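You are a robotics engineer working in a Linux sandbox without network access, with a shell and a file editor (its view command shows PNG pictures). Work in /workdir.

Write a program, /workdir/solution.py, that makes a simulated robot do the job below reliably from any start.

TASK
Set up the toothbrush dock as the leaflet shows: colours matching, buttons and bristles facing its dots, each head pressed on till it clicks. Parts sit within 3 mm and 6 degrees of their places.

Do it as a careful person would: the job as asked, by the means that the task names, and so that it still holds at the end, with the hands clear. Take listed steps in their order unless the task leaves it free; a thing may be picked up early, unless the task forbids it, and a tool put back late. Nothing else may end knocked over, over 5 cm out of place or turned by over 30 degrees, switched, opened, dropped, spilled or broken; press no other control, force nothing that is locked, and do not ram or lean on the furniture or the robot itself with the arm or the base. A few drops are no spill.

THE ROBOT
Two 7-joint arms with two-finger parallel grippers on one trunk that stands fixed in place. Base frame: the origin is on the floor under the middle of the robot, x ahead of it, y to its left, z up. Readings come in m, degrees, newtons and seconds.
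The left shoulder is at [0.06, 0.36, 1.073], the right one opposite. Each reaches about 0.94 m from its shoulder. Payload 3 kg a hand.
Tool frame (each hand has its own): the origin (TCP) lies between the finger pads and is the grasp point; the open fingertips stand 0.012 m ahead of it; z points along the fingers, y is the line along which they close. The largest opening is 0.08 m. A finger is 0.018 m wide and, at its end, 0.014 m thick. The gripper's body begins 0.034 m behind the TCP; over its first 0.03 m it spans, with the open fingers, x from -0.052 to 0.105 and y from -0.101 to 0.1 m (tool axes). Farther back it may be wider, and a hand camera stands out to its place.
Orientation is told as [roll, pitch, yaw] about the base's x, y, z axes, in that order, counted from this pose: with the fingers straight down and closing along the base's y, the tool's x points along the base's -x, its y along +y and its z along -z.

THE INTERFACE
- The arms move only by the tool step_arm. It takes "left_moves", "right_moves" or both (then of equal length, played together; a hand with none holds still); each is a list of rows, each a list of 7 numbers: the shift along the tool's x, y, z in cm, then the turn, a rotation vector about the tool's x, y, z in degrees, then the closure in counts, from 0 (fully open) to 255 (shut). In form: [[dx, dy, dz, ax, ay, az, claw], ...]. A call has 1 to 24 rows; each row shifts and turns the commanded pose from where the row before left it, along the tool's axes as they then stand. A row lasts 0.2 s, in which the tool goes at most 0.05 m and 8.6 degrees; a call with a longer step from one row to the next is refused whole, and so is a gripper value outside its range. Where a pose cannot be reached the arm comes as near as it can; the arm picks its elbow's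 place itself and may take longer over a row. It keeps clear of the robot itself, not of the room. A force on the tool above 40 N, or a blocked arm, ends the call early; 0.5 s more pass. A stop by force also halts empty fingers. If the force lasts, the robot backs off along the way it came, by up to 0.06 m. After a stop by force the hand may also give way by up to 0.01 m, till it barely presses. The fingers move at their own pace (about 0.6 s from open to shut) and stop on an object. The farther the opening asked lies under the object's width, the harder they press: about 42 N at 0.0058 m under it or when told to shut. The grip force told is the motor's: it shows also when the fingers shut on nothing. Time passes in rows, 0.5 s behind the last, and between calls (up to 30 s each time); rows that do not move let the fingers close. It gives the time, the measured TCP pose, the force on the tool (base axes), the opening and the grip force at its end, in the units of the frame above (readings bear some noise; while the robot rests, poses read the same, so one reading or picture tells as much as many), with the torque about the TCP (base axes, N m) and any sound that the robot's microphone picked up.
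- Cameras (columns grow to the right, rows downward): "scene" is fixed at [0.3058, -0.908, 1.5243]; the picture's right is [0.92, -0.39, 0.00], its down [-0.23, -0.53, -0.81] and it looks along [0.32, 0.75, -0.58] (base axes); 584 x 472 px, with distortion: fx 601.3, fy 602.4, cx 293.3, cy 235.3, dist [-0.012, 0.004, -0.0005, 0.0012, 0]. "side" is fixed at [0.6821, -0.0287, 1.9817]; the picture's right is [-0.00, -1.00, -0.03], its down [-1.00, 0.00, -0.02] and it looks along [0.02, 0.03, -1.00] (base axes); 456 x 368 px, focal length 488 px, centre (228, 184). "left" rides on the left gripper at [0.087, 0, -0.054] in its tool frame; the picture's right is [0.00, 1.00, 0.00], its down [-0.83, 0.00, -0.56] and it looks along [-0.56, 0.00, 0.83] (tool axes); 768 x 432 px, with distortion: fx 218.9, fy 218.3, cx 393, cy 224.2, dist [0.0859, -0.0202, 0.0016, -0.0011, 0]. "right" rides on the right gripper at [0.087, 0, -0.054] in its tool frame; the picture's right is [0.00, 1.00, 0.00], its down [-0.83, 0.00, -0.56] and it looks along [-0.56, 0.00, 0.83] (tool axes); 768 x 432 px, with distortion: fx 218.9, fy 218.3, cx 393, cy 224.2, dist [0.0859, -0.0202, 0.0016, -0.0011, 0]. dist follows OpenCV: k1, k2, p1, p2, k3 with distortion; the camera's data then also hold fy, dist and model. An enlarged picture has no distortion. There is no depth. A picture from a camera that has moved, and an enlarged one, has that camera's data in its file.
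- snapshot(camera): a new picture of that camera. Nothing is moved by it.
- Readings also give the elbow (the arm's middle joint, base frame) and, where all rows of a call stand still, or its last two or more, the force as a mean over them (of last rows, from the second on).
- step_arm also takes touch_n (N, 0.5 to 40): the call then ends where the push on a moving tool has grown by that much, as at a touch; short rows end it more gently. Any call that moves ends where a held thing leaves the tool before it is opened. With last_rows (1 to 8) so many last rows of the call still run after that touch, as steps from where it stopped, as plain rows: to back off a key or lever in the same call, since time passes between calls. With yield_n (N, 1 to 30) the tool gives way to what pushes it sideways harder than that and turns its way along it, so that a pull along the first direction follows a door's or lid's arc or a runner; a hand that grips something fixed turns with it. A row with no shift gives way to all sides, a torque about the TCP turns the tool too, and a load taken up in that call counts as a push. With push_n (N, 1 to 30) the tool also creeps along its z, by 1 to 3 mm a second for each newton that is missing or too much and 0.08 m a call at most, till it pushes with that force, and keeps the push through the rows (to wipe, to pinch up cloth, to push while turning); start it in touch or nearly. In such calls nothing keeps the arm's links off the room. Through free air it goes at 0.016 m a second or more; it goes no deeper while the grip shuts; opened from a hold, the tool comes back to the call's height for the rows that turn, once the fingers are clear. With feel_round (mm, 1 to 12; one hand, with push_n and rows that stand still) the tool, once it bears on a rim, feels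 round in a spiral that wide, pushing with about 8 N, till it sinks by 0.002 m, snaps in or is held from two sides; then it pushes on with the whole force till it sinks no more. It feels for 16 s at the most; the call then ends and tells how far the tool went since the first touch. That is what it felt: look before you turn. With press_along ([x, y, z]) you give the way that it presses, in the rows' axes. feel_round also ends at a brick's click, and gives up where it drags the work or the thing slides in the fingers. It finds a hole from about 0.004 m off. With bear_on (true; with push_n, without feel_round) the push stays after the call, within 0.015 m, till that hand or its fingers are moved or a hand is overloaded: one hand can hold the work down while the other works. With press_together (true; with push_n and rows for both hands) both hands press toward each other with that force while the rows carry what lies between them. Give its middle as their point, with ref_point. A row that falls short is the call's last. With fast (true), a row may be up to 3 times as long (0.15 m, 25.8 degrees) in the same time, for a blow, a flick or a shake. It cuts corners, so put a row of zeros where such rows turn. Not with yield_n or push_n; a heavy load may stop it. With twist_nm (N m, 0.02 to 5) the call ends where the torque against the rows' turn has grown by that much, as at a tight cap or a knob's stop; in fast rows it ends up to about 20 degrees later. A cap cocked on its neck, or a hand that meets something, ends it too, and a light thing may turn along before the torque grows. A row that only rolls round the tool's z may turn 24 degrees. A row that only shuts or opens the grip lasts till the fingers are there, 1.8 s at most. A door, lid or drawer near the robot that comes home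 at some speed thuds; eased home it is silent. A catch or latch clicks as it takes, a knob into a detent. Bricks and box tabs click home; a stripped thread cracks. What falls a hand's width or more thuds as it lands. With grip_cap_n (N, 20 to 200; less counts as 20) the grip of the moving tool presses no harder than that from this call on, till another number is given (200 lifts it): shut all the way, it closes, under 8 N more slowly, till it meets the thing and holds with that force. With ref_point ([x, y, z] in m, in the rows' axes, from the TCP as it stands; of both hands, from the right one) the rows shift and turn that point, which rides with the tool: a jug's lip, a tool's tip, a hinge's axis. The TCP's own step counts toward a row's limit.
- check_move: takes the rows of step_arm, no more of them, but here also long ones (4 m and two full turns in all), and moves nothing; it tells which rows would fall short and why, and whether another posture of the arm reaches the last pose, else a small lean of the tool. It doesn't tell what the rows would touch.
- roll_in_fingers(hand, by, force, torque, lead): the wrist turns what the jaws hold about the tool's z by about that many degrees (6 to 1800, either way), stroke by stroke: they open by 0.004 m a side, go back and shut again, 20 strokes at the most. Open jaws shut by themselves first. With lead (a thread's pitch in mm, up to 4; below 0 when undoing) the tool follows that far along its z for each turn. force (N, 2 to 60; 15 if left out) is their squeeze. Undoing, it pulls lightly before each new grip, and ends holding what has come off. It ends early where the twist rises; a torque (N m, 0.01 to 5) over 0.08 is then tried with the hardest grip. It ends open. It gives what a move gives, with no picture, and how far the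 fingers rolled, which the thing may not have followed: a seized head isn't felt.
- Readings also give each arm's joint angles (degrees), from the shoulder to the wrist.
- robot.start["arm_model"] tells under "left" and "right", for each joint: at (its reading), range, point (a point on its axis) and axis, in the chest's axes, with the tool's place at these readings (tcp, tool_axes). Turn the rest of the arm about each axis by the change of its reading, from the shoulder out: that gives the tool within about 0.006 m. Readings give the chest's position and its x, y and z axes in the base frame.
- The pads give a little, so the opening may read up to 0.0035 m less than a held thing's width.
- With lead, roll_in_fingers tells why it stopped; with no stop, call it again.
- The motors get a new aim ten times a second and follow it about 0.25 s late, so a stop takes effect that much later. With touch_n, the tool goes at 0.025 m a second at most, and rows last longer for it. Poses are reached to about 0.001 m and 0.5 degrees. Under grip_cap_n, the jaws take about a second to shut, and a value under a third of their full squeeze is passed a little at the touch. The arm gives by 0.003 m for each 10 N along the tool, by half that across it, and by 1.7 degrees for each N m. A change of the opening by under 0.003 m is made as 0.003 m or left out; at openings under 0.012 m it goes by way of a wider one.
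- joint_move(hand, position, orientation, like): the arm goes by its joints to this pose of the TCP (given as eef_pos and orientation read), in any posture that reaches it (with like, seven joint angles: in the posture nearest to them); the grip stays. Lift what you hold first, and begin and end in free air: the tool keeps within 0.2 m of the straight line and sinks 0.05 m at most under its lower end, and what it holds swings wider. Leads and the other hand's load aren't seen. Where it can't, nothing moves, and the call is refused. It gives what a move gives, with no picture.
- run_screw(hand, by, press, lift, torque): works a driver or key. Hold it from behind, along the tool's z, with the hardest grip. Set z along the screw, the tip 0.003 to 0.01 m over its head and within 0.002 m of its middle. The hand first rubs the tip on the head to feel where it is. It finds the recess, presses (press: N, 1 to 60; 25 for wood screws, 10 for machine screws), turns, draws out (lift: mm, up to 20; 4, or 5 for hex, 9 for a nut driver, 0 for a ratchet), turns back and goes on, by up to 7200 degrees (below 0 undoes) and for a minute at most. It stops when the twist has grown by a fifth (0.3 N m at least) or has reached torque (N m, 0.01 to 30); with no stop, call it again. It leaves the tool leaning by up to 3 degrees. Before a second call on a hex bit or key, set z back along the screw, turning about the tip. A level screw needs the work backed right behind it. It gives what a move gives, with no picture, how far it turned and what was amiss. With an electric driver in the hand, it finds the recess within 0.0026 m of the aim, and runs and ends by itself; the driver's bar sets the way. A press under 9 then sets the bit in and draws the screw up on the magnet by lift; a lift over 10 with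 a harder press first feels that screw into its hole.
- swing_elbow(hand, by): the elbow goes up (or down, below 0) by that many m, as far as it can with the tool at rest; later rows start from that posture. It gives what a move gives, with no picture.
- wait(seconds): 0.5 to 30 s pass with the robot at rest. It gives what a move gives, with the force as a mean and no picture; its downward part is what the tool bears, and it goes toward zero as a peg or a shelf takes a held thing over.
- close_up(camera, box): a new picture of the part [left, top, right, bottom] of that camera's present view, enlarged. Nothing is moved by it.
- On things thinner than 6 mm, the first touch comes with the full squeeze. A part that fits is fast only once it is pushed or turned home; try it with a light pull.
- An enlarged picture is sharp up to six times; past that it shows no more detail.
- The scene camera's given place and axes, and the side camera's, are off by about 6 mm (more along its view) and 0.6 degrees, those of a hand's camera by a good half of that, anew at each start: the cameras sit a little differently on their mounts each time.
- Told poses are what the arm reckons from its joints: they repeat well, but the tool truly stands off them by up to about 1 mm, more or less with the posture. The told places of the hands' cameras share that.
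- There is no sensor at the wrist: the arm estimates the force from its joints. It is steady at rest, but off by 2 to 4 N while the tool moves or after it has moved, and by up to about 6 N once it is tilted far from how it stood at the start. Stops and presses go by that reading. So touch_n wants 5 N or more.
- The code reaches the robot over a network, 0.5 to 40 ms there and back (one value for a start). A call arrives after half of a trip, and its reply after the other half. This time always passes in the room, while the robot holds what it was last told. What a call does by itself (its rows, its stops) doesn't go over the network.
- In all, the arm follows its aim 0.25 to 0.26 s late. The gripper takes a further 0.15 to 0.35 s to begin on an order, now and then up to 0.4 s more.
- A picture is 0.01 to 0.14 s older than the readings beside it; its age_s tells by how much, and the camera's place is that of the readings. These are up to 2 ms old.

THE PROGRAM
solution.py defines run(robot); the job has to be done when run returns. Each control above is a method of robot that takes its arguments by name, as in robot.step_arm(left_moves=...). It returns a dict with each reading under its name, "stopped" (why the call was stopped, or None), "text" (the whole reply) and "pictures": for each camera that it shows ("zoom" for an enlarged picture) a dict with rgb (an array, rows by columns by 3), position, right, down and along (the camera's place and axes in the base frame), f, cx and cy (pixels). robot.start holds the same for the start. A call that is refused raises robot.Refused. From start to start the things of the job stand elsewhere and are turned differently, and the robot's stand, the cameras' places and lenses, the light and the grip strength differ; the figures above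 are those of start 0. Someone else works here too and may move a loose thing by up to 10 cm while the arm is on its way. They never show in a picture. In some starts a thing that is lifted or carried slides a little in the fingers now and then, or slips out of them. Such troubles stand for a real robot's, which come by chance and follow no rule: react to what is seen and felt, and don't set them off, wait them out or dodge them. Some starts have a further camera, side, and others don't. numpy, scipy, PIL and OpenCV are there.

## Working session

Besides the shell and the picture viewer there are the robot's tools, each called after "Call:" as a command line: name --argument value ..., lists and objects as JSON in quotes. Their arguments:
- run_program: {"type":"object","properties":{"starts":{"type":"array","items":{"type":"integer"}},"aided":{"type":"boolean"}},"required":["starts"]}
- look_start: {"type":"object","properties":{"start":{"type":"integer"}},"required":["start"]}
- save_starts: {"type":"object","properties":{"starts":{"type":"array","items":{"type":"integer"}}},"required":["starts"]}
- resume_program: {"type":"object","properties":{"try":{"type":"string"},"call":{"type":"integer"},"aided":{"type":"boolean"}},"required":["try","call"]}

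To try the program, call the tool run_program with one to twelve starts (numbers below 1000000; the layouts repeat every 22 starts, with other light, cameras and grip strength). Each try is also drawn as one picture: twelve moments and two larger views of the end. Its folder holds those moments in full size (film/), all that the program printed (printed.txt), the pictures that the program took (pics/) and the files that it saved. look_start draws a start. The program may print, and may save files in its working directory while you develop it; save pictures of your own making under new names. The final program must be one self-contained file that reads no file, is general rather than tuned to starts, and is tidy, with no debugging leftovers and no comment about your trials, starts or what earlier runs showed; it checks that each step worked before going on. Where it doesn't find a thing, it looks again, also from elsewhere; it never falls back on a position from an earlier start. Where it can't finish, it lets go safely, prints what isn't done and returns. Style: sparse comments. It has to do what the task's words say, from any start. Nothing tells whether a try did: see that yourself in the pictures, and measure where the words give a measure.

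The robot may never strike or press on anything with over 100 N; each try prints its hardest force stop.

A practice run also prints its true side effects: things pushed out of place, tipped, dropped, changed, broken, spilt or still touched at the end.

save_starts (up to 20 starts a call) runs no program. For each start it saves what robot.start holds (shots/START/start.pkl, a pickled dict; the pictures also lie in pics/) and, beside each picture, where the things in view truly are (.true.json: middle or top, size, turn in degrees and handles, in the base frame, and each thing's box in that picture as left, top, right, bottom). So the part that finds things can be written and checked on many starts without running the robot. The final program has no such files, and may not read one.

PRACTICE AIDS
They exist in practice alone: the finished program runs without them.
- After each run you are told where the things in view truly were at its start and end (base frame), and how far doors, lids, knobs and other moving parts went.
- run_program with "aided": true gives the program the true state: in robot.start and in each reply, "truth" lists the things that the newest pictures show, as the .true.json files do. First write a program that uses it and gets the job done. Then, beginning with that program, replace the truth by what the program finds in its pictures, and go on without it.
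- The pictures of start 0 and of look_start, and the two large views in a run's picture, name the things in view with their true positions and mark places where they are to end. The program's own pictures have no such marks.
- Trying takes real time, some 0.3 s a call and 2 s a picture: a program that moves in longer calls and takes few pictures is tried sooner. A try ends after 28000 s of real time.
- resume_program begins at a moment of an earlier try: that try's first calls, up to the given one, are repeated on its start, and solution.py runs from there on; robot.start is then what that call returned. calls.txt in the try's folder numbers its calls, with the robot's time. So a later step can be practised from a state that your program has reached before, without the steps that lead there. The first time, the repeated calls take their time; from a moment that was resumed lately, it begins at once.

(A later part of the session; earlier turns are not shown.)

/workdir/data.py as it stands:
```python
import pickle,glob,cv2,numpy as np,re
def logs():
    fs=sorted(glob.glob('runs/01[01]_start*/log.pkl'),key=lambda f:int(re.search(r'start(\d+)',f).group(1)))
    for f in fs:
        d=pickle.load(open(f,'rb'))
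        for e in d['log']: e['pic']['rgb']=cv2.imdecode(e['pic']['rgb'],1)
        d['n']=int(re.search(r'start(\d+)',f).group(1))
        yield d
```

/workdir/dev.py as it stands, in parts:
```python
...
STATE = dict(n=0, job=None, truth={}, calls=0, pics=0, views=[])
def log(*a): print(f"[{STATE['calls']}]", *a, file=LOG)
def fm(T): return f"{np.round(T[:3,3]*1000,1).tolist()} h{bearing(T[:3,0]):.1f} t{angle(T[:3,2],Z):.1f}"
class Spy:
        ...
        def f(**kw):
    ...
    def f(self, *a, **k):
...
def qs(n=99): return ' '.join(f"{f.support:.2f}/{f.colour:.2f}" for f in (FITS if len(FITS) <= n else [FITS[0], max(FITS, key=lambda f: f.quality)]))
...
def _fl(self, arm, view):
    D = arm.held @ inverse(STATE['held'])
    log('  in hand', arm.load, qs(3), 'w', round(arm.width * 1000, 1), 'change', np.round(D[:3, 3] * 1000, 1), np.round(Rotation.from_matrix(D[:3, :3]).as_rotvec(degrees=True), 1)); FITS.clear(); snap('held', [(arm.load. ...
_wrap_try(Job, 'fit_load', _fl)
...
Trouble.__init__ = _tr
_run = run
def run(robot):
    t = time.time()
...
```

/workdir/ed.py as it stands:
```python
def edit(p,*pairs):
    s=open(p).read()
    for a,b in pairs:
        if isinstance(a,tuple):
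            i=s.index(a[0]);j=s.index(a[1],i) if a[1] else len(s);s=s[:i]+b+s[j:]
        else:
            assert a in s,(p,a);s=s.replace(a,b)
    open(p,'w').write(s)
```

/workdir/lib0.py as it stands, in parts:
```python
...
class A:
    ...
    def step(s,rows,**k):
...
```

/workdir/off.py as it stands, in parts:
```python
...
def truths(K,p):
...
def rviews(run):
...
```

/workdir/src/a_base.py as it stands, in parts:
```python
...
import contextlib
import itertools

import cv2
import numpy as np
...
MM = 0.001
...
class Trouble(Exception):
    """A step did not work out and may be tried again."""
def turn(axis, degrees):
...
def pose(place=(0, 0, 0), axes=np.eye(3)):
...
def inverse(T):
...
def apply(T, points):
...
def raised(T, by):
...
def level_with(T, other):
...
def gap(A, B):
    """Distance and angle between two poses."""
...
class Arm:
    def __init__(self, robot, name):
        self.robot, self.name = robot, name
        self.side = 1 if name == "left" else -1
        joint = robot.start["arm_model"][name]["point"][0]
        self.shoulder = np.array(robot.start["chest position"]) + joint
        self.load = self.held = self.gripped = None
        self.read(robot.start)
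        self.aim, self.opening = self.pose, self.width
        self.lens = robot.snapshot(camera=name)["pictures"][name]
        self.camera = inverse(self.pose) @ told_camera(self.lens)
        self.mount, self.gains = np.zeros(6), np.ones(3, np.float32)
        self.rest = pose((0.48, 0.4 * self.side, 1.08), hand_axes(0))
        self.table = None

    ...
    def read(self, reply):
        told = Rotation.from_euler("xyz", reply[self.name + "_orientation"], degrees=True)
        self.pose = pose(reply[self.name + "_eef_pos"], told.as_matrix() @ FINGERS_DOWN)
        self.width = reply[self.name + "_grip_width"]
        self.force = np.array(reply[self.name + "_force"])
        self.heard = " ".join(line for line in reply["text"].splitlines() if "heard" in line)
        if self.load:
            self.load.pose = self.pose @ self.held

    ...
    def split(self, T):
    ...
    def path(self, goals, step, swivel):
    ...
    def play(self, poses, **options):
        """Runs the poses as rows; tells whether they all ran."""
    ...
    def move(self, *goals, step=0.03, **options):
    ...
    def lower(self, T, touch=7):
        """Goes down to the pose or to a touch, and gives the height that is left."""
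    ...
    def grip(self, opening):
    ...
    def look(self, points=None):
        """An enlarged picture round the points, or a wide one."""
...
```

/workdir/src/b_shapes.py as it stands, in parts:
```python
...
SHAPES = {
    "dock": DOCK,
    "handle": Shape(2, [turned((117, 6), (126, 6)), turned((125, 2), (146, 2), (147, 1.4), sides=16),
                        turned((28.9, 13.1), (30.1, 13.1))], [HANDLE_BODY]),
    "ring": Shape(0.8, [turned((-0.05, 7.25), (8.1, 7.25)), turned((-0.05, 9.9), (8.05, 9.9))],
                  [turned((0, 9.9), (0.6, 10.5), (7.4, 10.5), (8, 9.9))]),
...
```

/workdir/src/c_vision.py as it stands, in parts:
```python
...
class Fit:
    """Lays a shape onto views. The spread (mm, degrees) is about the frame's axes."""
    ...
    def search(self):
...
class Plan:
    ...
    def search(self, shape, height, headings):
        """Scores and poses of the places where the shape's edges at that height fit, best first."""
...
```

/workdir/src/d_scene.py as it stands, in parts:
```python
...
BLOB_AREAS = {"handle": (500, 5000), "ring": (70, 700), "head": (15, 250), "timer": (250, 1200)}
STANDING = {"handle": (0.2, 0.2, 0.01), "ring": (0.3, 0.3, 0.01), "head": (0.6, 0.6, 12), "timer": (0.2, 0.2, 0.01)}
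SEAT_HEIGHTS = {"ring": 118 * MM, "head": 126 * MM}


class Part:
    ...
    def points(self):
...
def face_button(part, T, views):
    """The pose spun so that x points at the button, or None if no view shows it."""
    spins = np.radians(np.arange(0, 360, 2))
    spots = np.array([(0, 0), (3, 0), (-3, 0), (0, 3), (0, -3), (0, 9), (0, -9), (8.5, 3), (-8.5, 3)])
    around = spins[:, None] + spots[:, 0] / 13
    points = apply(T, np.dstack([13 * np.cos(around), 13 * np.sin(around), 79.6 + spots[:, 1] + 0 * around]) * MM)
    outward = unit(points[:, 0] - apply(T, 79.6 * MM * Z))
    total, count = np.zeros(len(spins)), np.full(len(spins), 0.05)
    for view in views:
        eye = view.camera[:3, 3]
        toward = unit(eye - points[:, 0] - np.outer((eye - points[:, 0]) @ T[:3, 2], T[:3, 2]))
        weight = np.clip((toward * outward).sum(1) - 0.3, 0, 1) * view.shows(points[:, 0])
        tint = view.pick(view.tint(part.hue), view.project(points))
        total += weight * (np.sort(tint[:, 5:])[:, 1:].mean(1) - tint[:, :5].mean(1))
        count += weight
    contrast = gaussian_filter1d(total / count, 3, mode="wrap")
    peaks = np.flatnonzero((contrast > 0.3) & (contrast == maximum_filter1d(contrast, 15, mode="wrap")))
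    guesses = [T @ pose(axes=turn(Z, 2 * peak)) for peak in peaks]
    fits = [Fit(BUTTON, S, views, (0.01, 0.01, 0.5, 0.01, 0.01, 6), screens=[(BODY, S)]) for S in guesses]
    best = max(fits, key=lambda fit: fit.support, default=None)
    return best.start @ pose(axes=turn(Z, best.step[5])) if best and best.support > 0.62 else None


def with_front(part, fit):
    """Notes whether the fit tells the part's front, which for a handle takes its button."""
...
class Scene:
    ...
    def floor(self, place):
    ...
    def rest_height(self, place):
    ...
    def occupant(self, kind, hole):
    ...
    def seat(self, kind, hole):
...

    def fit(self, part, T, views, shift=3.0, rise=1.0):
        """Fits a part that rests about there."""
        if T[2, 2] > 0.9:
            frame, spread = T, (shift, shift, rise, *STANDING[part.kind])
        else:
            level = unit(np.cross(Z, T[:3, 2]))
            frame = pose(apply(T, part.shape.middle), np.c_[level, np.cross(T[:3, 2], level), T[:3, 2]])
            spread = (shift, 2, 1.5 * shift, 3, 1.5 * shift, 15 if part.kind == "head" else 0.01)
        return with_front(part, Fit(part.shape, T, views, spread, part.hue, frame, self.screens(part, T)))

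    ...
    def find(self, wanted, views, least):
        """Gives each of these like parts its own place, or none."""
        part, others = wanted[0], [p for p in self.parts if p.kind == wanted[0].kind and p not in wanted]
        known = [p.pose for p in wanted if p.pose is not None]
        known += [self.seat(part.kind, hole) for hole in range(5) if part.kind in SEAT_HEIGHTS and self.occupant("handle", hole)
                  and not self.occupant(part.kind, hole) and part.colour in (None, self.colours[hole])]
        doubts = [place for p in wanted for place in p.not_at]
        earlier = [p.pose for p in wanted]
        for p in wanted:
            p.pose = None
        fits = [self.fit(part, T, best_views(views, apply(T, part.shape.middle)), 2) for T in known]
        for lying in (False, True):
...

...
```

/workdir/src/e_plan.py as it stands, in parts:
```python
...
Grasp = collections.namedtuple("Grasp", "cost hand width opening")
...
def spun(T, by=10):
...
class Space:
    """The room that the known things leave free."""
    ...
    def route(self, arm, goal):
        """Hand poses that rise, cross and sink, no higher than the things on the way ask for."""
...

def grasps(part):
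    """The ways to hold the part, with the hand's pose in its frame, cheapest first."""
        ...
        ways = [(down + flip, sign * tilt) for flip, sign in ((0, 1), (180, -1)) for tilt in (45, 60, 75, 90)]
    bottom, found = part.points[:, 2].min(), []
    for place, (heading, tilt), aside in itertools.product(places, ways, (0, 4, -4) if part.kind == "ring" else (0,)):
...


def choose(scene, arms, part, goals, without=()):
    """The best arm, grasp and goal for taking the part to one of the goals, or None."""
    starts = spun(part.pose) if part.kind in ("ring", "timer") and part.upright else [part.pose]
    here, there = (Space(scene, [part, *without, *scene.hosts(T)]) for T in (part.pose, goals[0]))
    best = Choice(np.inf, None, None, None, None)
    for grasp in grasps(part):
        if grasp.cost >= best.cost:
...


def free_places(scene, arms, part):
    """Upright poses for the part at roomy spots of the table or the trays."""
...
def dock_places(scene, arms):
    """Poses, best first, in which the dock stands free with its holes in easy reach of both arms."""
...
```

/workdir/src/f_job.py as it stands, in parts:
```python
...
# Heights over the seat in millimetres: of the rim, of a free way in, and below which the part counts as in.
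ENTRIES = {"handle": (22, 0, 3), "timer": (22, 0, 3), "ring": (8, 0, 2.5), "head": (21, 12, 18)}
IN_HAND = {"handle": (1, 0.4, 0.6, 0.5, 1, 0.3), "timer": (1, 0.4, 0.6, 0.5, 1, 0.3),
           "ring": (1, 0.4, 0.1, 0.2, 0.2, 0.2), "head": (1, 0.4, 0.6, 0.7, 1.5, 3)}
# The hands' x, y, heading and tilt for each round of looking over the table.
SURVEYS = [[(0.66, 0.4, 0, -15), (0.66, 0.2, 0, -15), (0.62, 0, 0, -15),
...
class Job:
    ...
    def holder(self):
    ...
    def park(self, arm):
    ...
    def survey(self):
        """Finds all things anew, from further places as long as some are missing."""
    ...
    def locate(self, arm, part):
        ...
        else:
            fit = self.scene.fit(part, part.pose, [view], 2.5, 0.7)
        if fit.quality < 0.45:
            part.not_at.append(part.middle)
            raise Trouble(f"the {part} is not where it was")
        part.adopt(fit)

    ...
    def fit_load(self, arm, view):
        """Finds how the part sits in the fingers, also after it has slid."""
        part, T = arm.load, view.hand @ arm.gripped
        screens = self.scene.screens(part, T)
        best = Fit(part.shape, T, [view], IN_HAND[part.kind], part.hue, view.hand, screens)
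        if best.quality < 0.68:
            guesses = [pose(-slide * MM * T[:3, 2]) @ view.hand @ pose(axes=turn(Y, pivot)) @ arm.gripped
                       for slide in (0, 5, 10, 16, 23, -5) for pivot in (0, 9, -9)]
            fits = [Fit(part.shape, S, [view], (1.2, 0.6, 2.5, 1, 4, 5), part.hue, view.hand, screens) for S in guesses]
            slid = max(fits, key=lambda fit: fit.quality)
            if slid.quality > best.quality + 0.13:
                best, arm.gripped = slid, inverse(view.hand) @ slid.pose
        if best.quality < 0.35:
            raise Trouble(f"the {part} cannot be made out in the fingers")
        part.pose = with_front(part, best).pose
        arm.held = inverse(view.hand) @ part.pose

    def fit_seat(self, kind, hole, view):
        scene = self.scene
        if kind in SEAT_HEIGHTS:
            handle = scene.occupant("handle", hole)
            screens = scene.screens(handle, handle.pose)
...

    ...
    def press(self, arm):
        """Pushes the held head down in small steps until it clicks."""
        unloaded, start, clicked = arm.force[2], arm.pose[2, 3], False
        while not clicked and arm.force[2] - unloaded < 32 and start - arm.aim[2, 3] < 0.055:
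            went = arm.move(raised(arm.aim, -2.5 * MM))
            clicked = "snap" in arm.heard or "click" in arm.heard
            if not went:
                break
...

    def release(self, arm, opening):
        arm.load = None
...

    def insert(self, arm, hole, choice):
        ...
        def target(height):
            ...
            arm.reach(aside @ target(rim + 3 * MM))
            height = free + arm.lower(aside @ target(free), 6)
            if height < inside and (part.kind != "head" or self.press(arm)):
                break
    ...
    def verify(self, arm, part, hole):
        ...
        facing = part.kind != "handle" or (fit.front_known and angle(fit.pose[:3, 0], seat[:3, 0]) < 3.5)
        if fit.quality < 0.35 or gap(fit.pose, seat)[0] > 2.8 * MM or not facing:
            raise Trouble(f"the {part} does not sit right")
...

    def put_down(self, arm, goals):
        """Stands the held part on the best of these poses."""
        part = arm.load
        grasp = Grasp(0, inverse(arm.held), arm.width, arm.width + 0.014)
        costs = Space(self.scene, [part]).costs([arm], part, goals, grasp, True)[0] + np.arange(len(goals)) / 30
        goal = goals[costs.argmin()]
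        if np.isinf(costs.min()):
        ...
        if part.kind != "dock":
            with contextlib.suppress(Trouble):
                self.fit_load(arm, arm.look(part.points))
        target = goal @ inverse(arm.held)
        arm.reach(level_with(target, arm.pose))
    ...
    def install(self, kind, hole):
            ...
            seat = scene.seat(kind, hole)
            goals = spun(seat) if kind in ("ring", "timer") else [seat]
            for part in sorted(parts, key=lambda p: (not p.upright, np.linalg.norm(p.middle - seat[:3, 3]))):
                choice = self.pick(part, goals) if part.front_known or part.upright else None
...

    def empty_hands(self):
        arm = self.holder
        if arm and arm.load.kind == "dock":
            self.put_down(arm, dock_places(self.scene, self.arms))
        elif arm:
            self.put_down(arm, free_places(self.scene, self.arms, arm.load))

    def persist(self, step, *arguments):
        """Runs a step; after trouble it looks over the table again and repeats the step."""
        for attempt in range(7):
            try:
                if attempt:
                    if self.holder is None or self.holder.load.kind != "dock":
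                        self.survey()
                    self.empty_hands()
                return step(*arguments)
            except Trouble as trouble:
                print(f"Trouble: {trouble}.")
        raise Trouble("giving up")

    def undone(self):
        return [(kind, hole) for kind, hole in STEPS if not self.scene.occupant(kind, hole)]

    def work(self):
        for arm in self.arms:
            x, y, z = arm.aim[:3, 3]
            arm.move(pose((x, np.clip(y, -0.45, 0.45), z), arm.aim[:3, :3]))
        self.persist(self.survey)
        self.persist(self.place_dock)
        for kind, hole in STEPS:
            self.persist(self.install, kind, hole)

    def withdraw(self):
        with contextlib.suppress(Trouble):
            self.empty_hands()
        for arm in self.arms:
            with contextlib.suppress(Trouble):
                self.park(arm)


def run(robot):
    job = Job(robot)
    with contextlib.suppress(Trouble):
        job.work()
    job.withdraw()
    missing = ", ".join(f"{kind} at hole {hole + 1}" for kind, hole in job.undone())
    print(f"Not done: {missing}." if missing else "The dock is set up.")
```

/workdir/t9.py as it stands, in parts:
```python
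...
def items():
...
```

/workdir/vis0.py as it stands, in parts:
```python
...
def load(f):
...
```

View /workdir/pics/a.png

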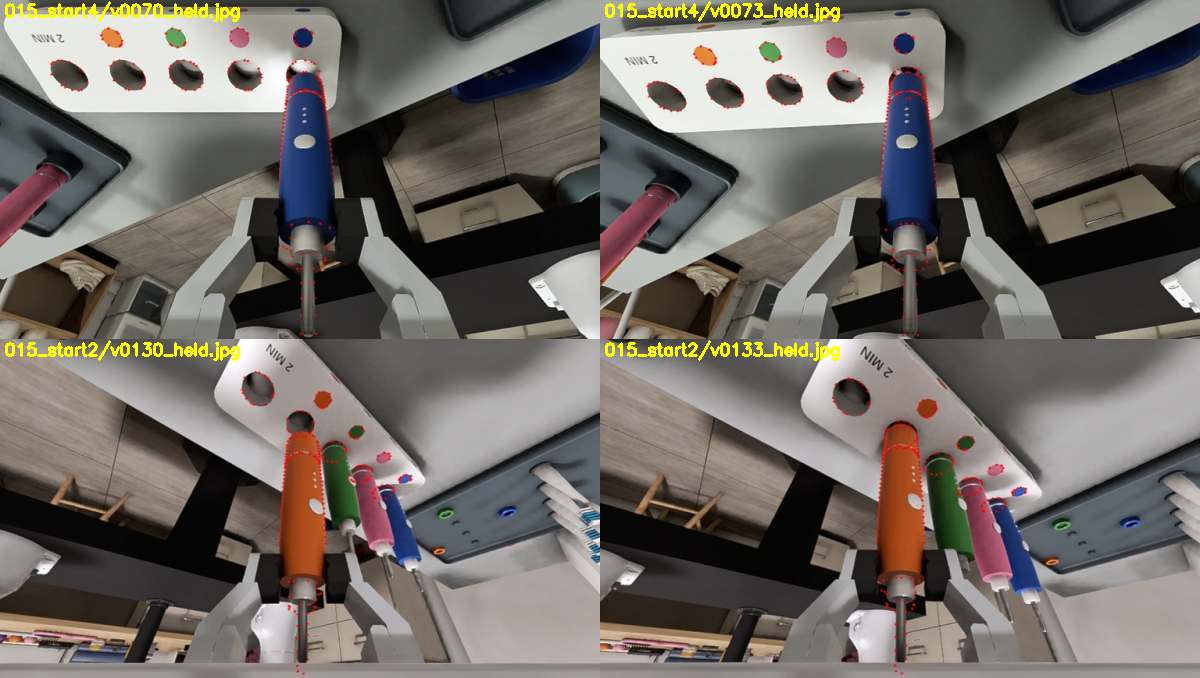

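```bash
cd /workdir && cat > t14.py <<'E'
from off import *
def cases_of(runs):
  for run in runs:
    V=rviews(run);log=open(f'runs/{run}/log.txt').read();last=-99
    for v in V:
        m=re.search(r'\[%d\]   in hand (\w+ ring|\w+ handle|head|timer)'%v.n,log)
        if not m: continue
        first=v.n-last>5;last=v.n
        if not first: continue
        nm=m[1].split();p=Part(nm[-1],nm[0] if len(nm)>1 else None)
        th=v.e['things'];T=v.hand@v.e['held'][1]
        t=[t for t in truths(dict(enumerate(v.truth)),p) if np.linalg.norm(np.array(t['centre'])-apply(T,p.shape.middle))<.04]
        if not t: continue
        t=min(t,key=lambda t:np.linalg.norm(np.array(t['centre'])-apply(T,p.shape.middle)))
        sc=[(SHAPES[a.split()[-1]],S) for a,S,h in th if gap(S,T)[0]>.003 and gap(S,T)[0]<.2]
        yield run,v,p,T,t,sc
def e3(p,T,t,v): return (apply(T,p.shape.middle)-t['centre'])*1000
if __name__=='__main__':
  out=collections.defaultdict(list)
  for run,v,p,T,t,sc in cases_of([os.path.basename(r) for r in sorted(glob.glob('runs/015*'))]):
    a=Fit(p.shape,T,[v],IN_HAND[p.kind],p.hue,v.hand,sc)
    bs=[Fit(p.shape,raised(T,-s*MM),[v],(1.2,.6,2,1,3,3),p.hue,v.hand,sc) for s in (0,4)];b=max(bs,key=lambda f:f.quality)
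    E=[e3(p,S,t,v) for S in (T,a.pose,b.pose)]
    out[p.kind].append([*[e[2] for e in E],*[np.linalg.norm(e[:2]) for e in E],a.quality,b.quality])
    if abs(E[1][2])>1.6 or abs(E[2][2])>1.6 or b.quality>a.quality+.06: print(run,v.n,p,np.round(out[p.kind][-1],2).tolist(),t['tilt'])
  for k,o in out.items(): print(k,len(o),'median',np.median(o,0).round(2).tolist(),'sd',np.std(o,0).round(2).tolist())
E
time python3 t14.py
```

```text
015_start0 88 pink handle [-0.07, -0.17, -0.02, 0.36, 0.38, 0.69, 0.77, 0.88] 1
015_start2 130 orange handle [2.5, 2.26, -0.48, 0.99, 1.31, 0.74, 0.76, 0.89] 0
015_start3 106 green handle [5.17, 5.23, 0.48, 1.32, 1.01, 0.69, 0.75, 0.82] 1
015_start3 115 green handle [5.53, 5.52, 1.2, 0.79, 1.04, 0.71, 0.76, 0.84] 0
015_start3 121 green handle [5.4, 5.39, 1.01, 1.47, 1.66, 1.4, 0.73, 0.83] 0
015_start3 127 green handle [5.52, 5.54, 1.18, 1.09, 0.74, 0.58, 0.77, 0.86] 1
015_start3 133 green handle [5.59, 5.75, 1.13, 0.18, 0.59, 0.58, 0.73, 0.84] 0
015_start3 139 green handle [4.85, 4.86, 0.94, 1.2, 1.54, 1.22, 0.74, 0.82] 0
015_start4 70 blue handle [2.51, 2.37, 0.85, 0.45, 0.35, 0.17, 0.81, 0.88] 0
015_start4 128 pink handle [-0.41, -0.21, -0.1, 0.8, 0.82, 0.53, 0.79, 0.88] 1
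015_start4 194 orange ring [0.6, 0.57, -0.04, 0.55, 0.17, 0.97, 0.86, 0.94] 0
015_start4 385 head [11.23, 10.76, 1.64, 0.94, 0.97, 0.84, 0.0, 0.84] 1
015_start4 632 head [16.22, 16.16, 0.95, 1.09, 2.0, 1.43, 0.0, 0.76] 1
015_start4 708 head [-0.43, -0.77, -1.91, 1.43, 1.06, 1.82, 0.89, 0.89] 0
015_start5 148 orange ring [0.54, 0.79, -0.44, 0.64, 1.93, 0.88, 0.78, 0.94] 0
015_start5 346 pink ring [0.45, 0.41, -0.64, 0.8, 1.05, 1.65, 0.87, 0.98] 0
015_start5 365 blue ring [0.99, 0.94, -0.1, 0.97, 0.67, 1.55, 0.8, 0.94] 0
015_start7 84 blue handle [25.29, 25.4, 25.59, 4.23, 2.73, 1.58, 0.29, 0.67] 4
015_start7 120 pink handle [0.08, 0.07, -0.44, 0.47, 0.72, 0.74, 0.77, 0.83] 0
015_start7 139 green handle [2.24, 2.38, 0.48, 1.36, 0.12, 0.26, 0.82, 0.89] 0
015_start7 343 head [15.92, 15.93, 3.05, 2.24, 1.91, 1.83, 0.0, 0.57] 4
015_start8 126 orange handle [3.98, 3.73, 0.5, 0.91, 0.68, 0.12, 0.74, 0.92] 1
015_start8 135 orange handle [3.61, 3.66, 0.19, 0.1, 0.59, 0.34, 0.77, 0.87] 0
015_start8 141 orange handle [3.81, 3.74, 0.38, 0.26, 0.66, 0.82, 0.74, 0.86] 0
015_start8 147 orange handle [3.78, 3.69, 0.86, 0.37, 0.45, 0.52, 0.75, 0.87] 0
015_start8 153 orange handle [3.15, 3.31, -0.09, 0.57, 0.32, 1.0, 0.75, 0.88] 0
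015_start8 164 orange handle [3.67, 3.65, 0.75, 0.39, 0.46, 0.31, 0.78, 0.87] 0
015_start8 183 orange ring [0.19, 0.07, -0.42, 1.0, 1.31, 0.35, 0.9, 0.97] 0
015_start8 263 head [0.41, 0.82, -1.92, 0.97, 0.99, 1.69, 0.67, 0.81] 1
015_start8 278 head [0.0, 0.38, -0.22, 1.95, 1.98, 2.19, 0.71, 0.84] 0
015_start9 188 pink ring [0.08, -0.11, -0.76, 0.5, 0.89, 0.78, 0.85, 0.92] 0
handle 45 median [0.48, 0.39, 0.01, 0.67, 0.66, 0.69, 0.82, 0.87] sd [4.08, 4.09, 3.82, 0.66, 0.47, 0.4, 0.1, 0.04]
ring 47 median [0.04, 0.01, -0.28, 0.92, 0.91, 0.98, 0.96, 0.98] sd [0.51, 0.5, 0.37, 0.39, 0.42, 0.55, 0.05, 0.02]
head 51 median [0.1, 0.02, -0.15, 1.21, 1.13, 1.22, 0.87, 0.88] sd [3.53, 3.47, 0.86, 0.53, 0.54, 0.58, 0.21, 0.05]
timer 5 median [0.44, 0.28, -0.54, 0.98, 1.03, 0.65, 0.82, 0.84] sd [0.37, 0.58, 0.8, 0.15, 0.26, 0.07, 0.04, 0.03]
real	0m31.241s
user	0m57.706s
sys	0m1.142s
```

```bash
cd /workdir && python3 - <<'E'
from ed import edit
edit('src/d_scene.py',
("""        if T[2, 2] > 0.9:
            frame, spread = T, (shift, shift, rise, *STANDING[part.kind])
""","""        if T[2, 2] > 0.9:
            above = T[2, 3] - self.rest_height(T[:3, 3])
            if rise < 2 and -4 * MM < above < (1 if part.kind == "head" else 3) * MM:
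                T, rise = raised(T, -above), rise if part.kind == "head" else 0.25
            frame, spread = T, (shift, shift, rise, *np.multiply(STANDING[part.kind], (1 + rise ** 2 / 2, 1 + rise ** 2 / 2, 1)))
"""),
("(0.01, 0.01, 0.5, 0.01, 0.01, 6)","(0.01, 0.01, 1, 0.01, 0.01, 6)"),
(("        known += [self.seat(part.kind, hole) for","        doubts ="),
"""        known += [raised(self.seat(part.kind, hole), up) for hole in range(4) for up in PERCHES.get(part.kind, ())
                  if self.occupant("handle", hole) and not self.occupant(part.kind, hole)]
"""),
("""SEAT_HEIGHTS = {"ring": 118 * MM, "head": 126 * MM}
""","""SEAT_HEIGHTS = {"ring": 118 * MM, "head": 126 * MM}
PERCHES = {"ring": (0, 8 * MM), "head": (0, 15 * MM)}
"""),
)
edit('src/d_scene.py',
("""frame, spread = T, (shift, shift, rise, *np.multiply(STANDING[part.kind], (1 + rise ** 2 / 2, 1 + rise ** 2 / 2, 1)))
""","""tilt, spin = STANDING[part.kind]
            frame, spread = T, (shift, shift, rise, max(tilt, lean), max(tilt, lean), spin)
"""),
("def fit(self, part, T, views, shift=3.0, rise=1.0):","def fit(self, part, T, views, shift=3.0, rise=1.0, lean=0.0):"),
("if rise < 2 and -4 * MM","if not lean and -4 * MM"),
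("""{"handle": (0.2, 0.2, 0.01), "ring": (0.3, 0.3, 0.01), "head": (0.6, 0.6, 12), "timer": (0.2, 0.2, 0.01)}""",
 """{"handle": (0.2, 0.01), "ring": (0.3, 0.01), "head": (0.6, 12), "timer": (0.2, 0.01)}"""),
("spread = (shift, 2, 1.5 * shift, 3, 1.5 * shift,","spread = (shift, max(rise, 2), 1.5 * shift, max(lean, 3), 1.5 * shift,"),
)
edit('src/e_plan.py',
("def grasps(part):","def grasps(part, floor):"),
("bottom, found = part.points[:, 2].min(), []","bottom, found = max(part.points[:, 2].min(), floor), []"),
("for grasp in grasps(part):","for grasp in grasps(part, scene.floor(part.middle)):"),
("""    starts = spun(part.pose) if""","""    if not goals:
        return None
    starts = spun(part.pose) if"""),
)
edit('src/f_job.py',
("""ENTRIES = {"handle": (22, 0, 3), "timer": (22, 0, 3),""","""ENTRIES = {"handle": (22, 0, 9), "timer": (22, 0, 9),"""),
("""# The hands' x, y""","""# How much better a part has to fit elsewhere in the fingers to count as having slid.
SLIDE_MARGINS = {"handle": 0.02, "timer": 0.05, "ring": 0.16, "head": 0.14}
# The hands' x, y"""),
("""            fit = self.scene.fit(part, part.pose, [view], 2.5, 0.7)
""","""            fit = self.scene.fit(part, part.pose, [view], 2.5, 0.7)
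            if fit.quality < 0.7:
                askew = self.scene.fit(part, part.pose, [view], 4, 3, 7)
                fit = askew if askew.quality > fit.quality + 0.12 else fit
"""),
(("        part, T = arm.load, view.hand @ arm.gripped","    def fit_seat"),
'''        part, T = arm.load, view.hand @ arm.gripped
        screens, spread = self.scene.screens(part, T), IN_HAND[part.kind]
        best = unmoved = Fit(part.shape, T, [view], spread, part.hue, view.hand, screens)
        for pivots in ((0,), (9, -9)):
            for slide, pivot in itertools.product((0, 4, 9, 15, 23, -5), pivots):
                guess = raised(view.hand @ pose(axes=turn(Y, pivot)) @ arm.gripped, -slide * MM)
                fit = Fit(part.shape, guess, [view], (1.2, 0.6, 2.2, 1, 3.5, spread[5]), part.hue, view.hand, screens)
                if fit.quality > max(best.quality, unmoved.quality + SLIDE_MARGINS[part.kind]):
                    best = fit
            if best.quality > 0.7:
                break
        if best.quality < 0.35:
            raise Trouble(f"the {part} cannot be made out in the fingers")
        part.pose = with_front(part, best).pose
        arm.held = inverse(view.hand) @ part.pose
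        if best is not unmoved or part.kind == "handle":
            arm.gripped = arm.held

'''),
("""        if fit.quality < 0.35 or gap(fit.pose, seat)[0] > 2.8 * MM or not facing:""","""        if fit.quality < 0.35 or gap(fit.pose, seat)[0] > 2.8 * MM or not facing:"""),
("""        part = arm.load
        grasp = Grasp(0,""","""        part = arm.load
        if not goals:
            raise Trouble(f"there is no room for the {part}")
        grasp = Grasp(0,"""),
("""            goals = spun(seat) if kind in ("ring", "timer") else [seat]
""","""            for part in parts:
                if kind == "head" and gap(part.pose, seat)[0] < 4 * MM:
                    # It has clicked on, so a pull would lift the handle with it.
                    part.hole = hole
                    return
            goals = spun(seat) if kind in ("ring", "timer") else [seat]
"""),
(("    def empty_hands","    def undone"),
'''    def empty_hands(self):
        arm = self.holder
        if arm is None:
            return
        arm.grip(0)
        if arm.load.kind == "dock":
            return self.put_down(arm, dock_places(self.scene, self.arms))
        with contextlib.suppress(Trouble):
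            self.fit_load(arm, arm.look(arm.load.points))
        self.put_down(arm, free_places(self.scene, self.arms, arm.load))

    def recover(self):
        """Frees the hands and looks over the table again."""
        with contextlib.suppress(Trouble):
            self.empty_hands()
        if self.holder is None or self.holder.load.kind != "dock":
            self.survey()
        self.empty_hands()

    def persist(self, step, *arguments):
        for attempt in range(7):
            try:
                if attempt:
                    self.recover()
                return step(*arguments)
            except Trouble as trouble:
                print(f"Trouble: {trouble}.")
        raise Trouble("giving up")

'''),
(("    def withdraw","def run("),
'''    def withdraw(self):
        with contextlib.suppress(Trouble):
            self.empty_hands()
        for arm in self.arms:
            with contextlib.suppress(Trouble):
                if arm.load:
                    arm.lower(raised(arm.pose, self.scene.table - arm.load.points[:, 2].min()), 15)
                    self.release(arm, min(arm.width + 0.012, 0.08))
        for arm in self.arms:
            with contextlib.suppress(Trouble):
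                self.park(arm)


'''),
("""    with contextlib.suppress(Trouble):
        job.work()
""","""    try:
        job.work()
    except Exception as error:
        print(f"Stopped: {error}.")
"""),
("""        clicked = "snap" in arm.heard or "click" in arm.heard
""","""        clicked = "snap" in arm.heard or "click" in arm.heard
"""),
)
edit('src/f_job.py',
(("        unloaded, start, clicked","    def release"),
'''        unloaded, start = arm.force[2], arm.pose[2, 3]
        while not arm.clicked and arm.force[2] - unloaded < 32 and start - arm.aim[2, 3] < 0.055:
            if not arm.move(raised(arm.aim, -2.5 * MM)):
                break
        arm.move(level_with(arm.aim, arm.pose))
        return arm.clicked

'''),
("""            height = free + arm.lower(aside @ target(free), 6)
""","""            arm.clicked = False
            height = free + arm.lower(aside @ target(free), 6)
"""))
edit('src/a_base.py',
("""        self.heard = " ".join(line for line in reply["text"].splitlines() if "heard" in line)
""","""        self.clicked |= bool(re.search("heard.*(snap|click)", reply["text"]))
"""),
("import itertools\n","import itertools\nimport re\n"),
("""        self.read(robot.start)
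""","""        self.clicked = False
        self.read(robot.start)
"""))
edit('dev.py',
("_run = run\n","""DROPS = __DROPS__
_rng = np.random.default_rng()
_follow = Job.follow
def follow(self, arm, goal):
    k = arm.load and arm.load.kind
    if k in DROPS and gap(arm.aim, goal)[0] > 0.1 and STATE.setdefault('drops', 0) < 4 and _rng.random() < DROPS[k]:
        STATE['drops'] += 1
        poses = arm.path([arm.aim, *Space(self.scene, [arm.load]).route(arm, goal)], 0.03, 7.5)
        i = _rng.integers(1, len(poses) - 1); arm.play(poses[:i]); part = arm.load
        log('DROP', part, fm(part.pose)); print('drop', part, np.round(part.pose[:3, 3], 2))
        arm.load = None; arm.opening = arm.width + 0.012; arm.play(poses[i:i + 1] * 3); arm.opening = 0; arm.load = part
        arm.play(poses[i:i + 1] * 5); raise Trouble('dropped')
    return _follow(self, arm, goal)
Job.follow = follow
_work = Job.work
def work(self):
    try: _work(self)
    except Trouble: raise
    except Exception: log(traceback.format_exc()); raise
Job.work = work
_run = run
"""),
("log('  in hand', arm.load, qs(3)","log('  in hand', arm.load, qs(2)"))
E
cat > mk.sh <<'E'
#!/bin/bash
cd /workdir; cat src/[a-z]_*.py > solution.py
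[ "$1" = dev ] && sed "s/__DROPS__/${2:-dict()}/" dev.py >> solution.py
(cd /tmp; PYTHONPATH=/workdir python3 -c "import solution") && wc -l solution.py
E
./mk.sh dev "dict(handle=.25,ring=.25,head=.25,timer=.5)"; grep -n "grasps(" t*.py | head -3; time python3 t6.py 3 8 2>&1 | tail -32 | cut -c1-120
```

```text
3 dock [-0.2 -1.2  0.   0.1] ['blue', 'pink', 'green', 'orange'] front 0.514 wall 0.879 fix 2 fit 13 t 6.1 13.8 
8 dock [ 0.1  0.4 -0.  -0.2] ['blue', 'pink', 'green', 'orange'] front 0.514 wall 0.867 fix 2 fit 13 t 6.1 25.6  head [ Traceback (most recent call last):
  File "<string>", line 1, in <module>
    import solution
  File "/workdir/solution.py", line 12, in <module>
    import cv2
ModuleNotFoundError: No module named 'cv2'

real	0m42.590s
user	1m9.392s
sys	0m0.485s
```

```bash
cd /workdir && python3 - <<'E'
from ed import edit
edit('dev.py',(("DROPS = __DROPS__","_work = Job.work"),""))
E
cat > mk.sh <<'E'
#!/bin/bash
cd /workdir; cat src/[a-z]_*.py > solution.py
[ "$1" = dev ] && cat dev.py >> solution.py
python3 -c "import solution" && wc -l solution.py
E
./mk.sh dev; grep -c DROP solution.py; python3 t6.py 8 4 2>&1 | tail -3 | cut -c1-300
```

```text
1559 solution.py
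0
4 dock [ 0.8 -0.5 -0.   0.1] ['blue', 'pink', 'green', 'orange'] front 0.564 wall 0.920 fix 2 fit 13 t 6.1 13.1 
8 dock [ 0.1  0.4 -0.  -0.2] ['blue', 'pink', 'green', 'orange'] front 0.514 wall 0.867 fix 2 fit 13 t 6.1 25.0  head [ 3.7  1.  -1.6  6.1] True head [ 3.4  0.7 -2.6  9.6] True head [ 2.1  2.7 -1.6 16.3] True
```

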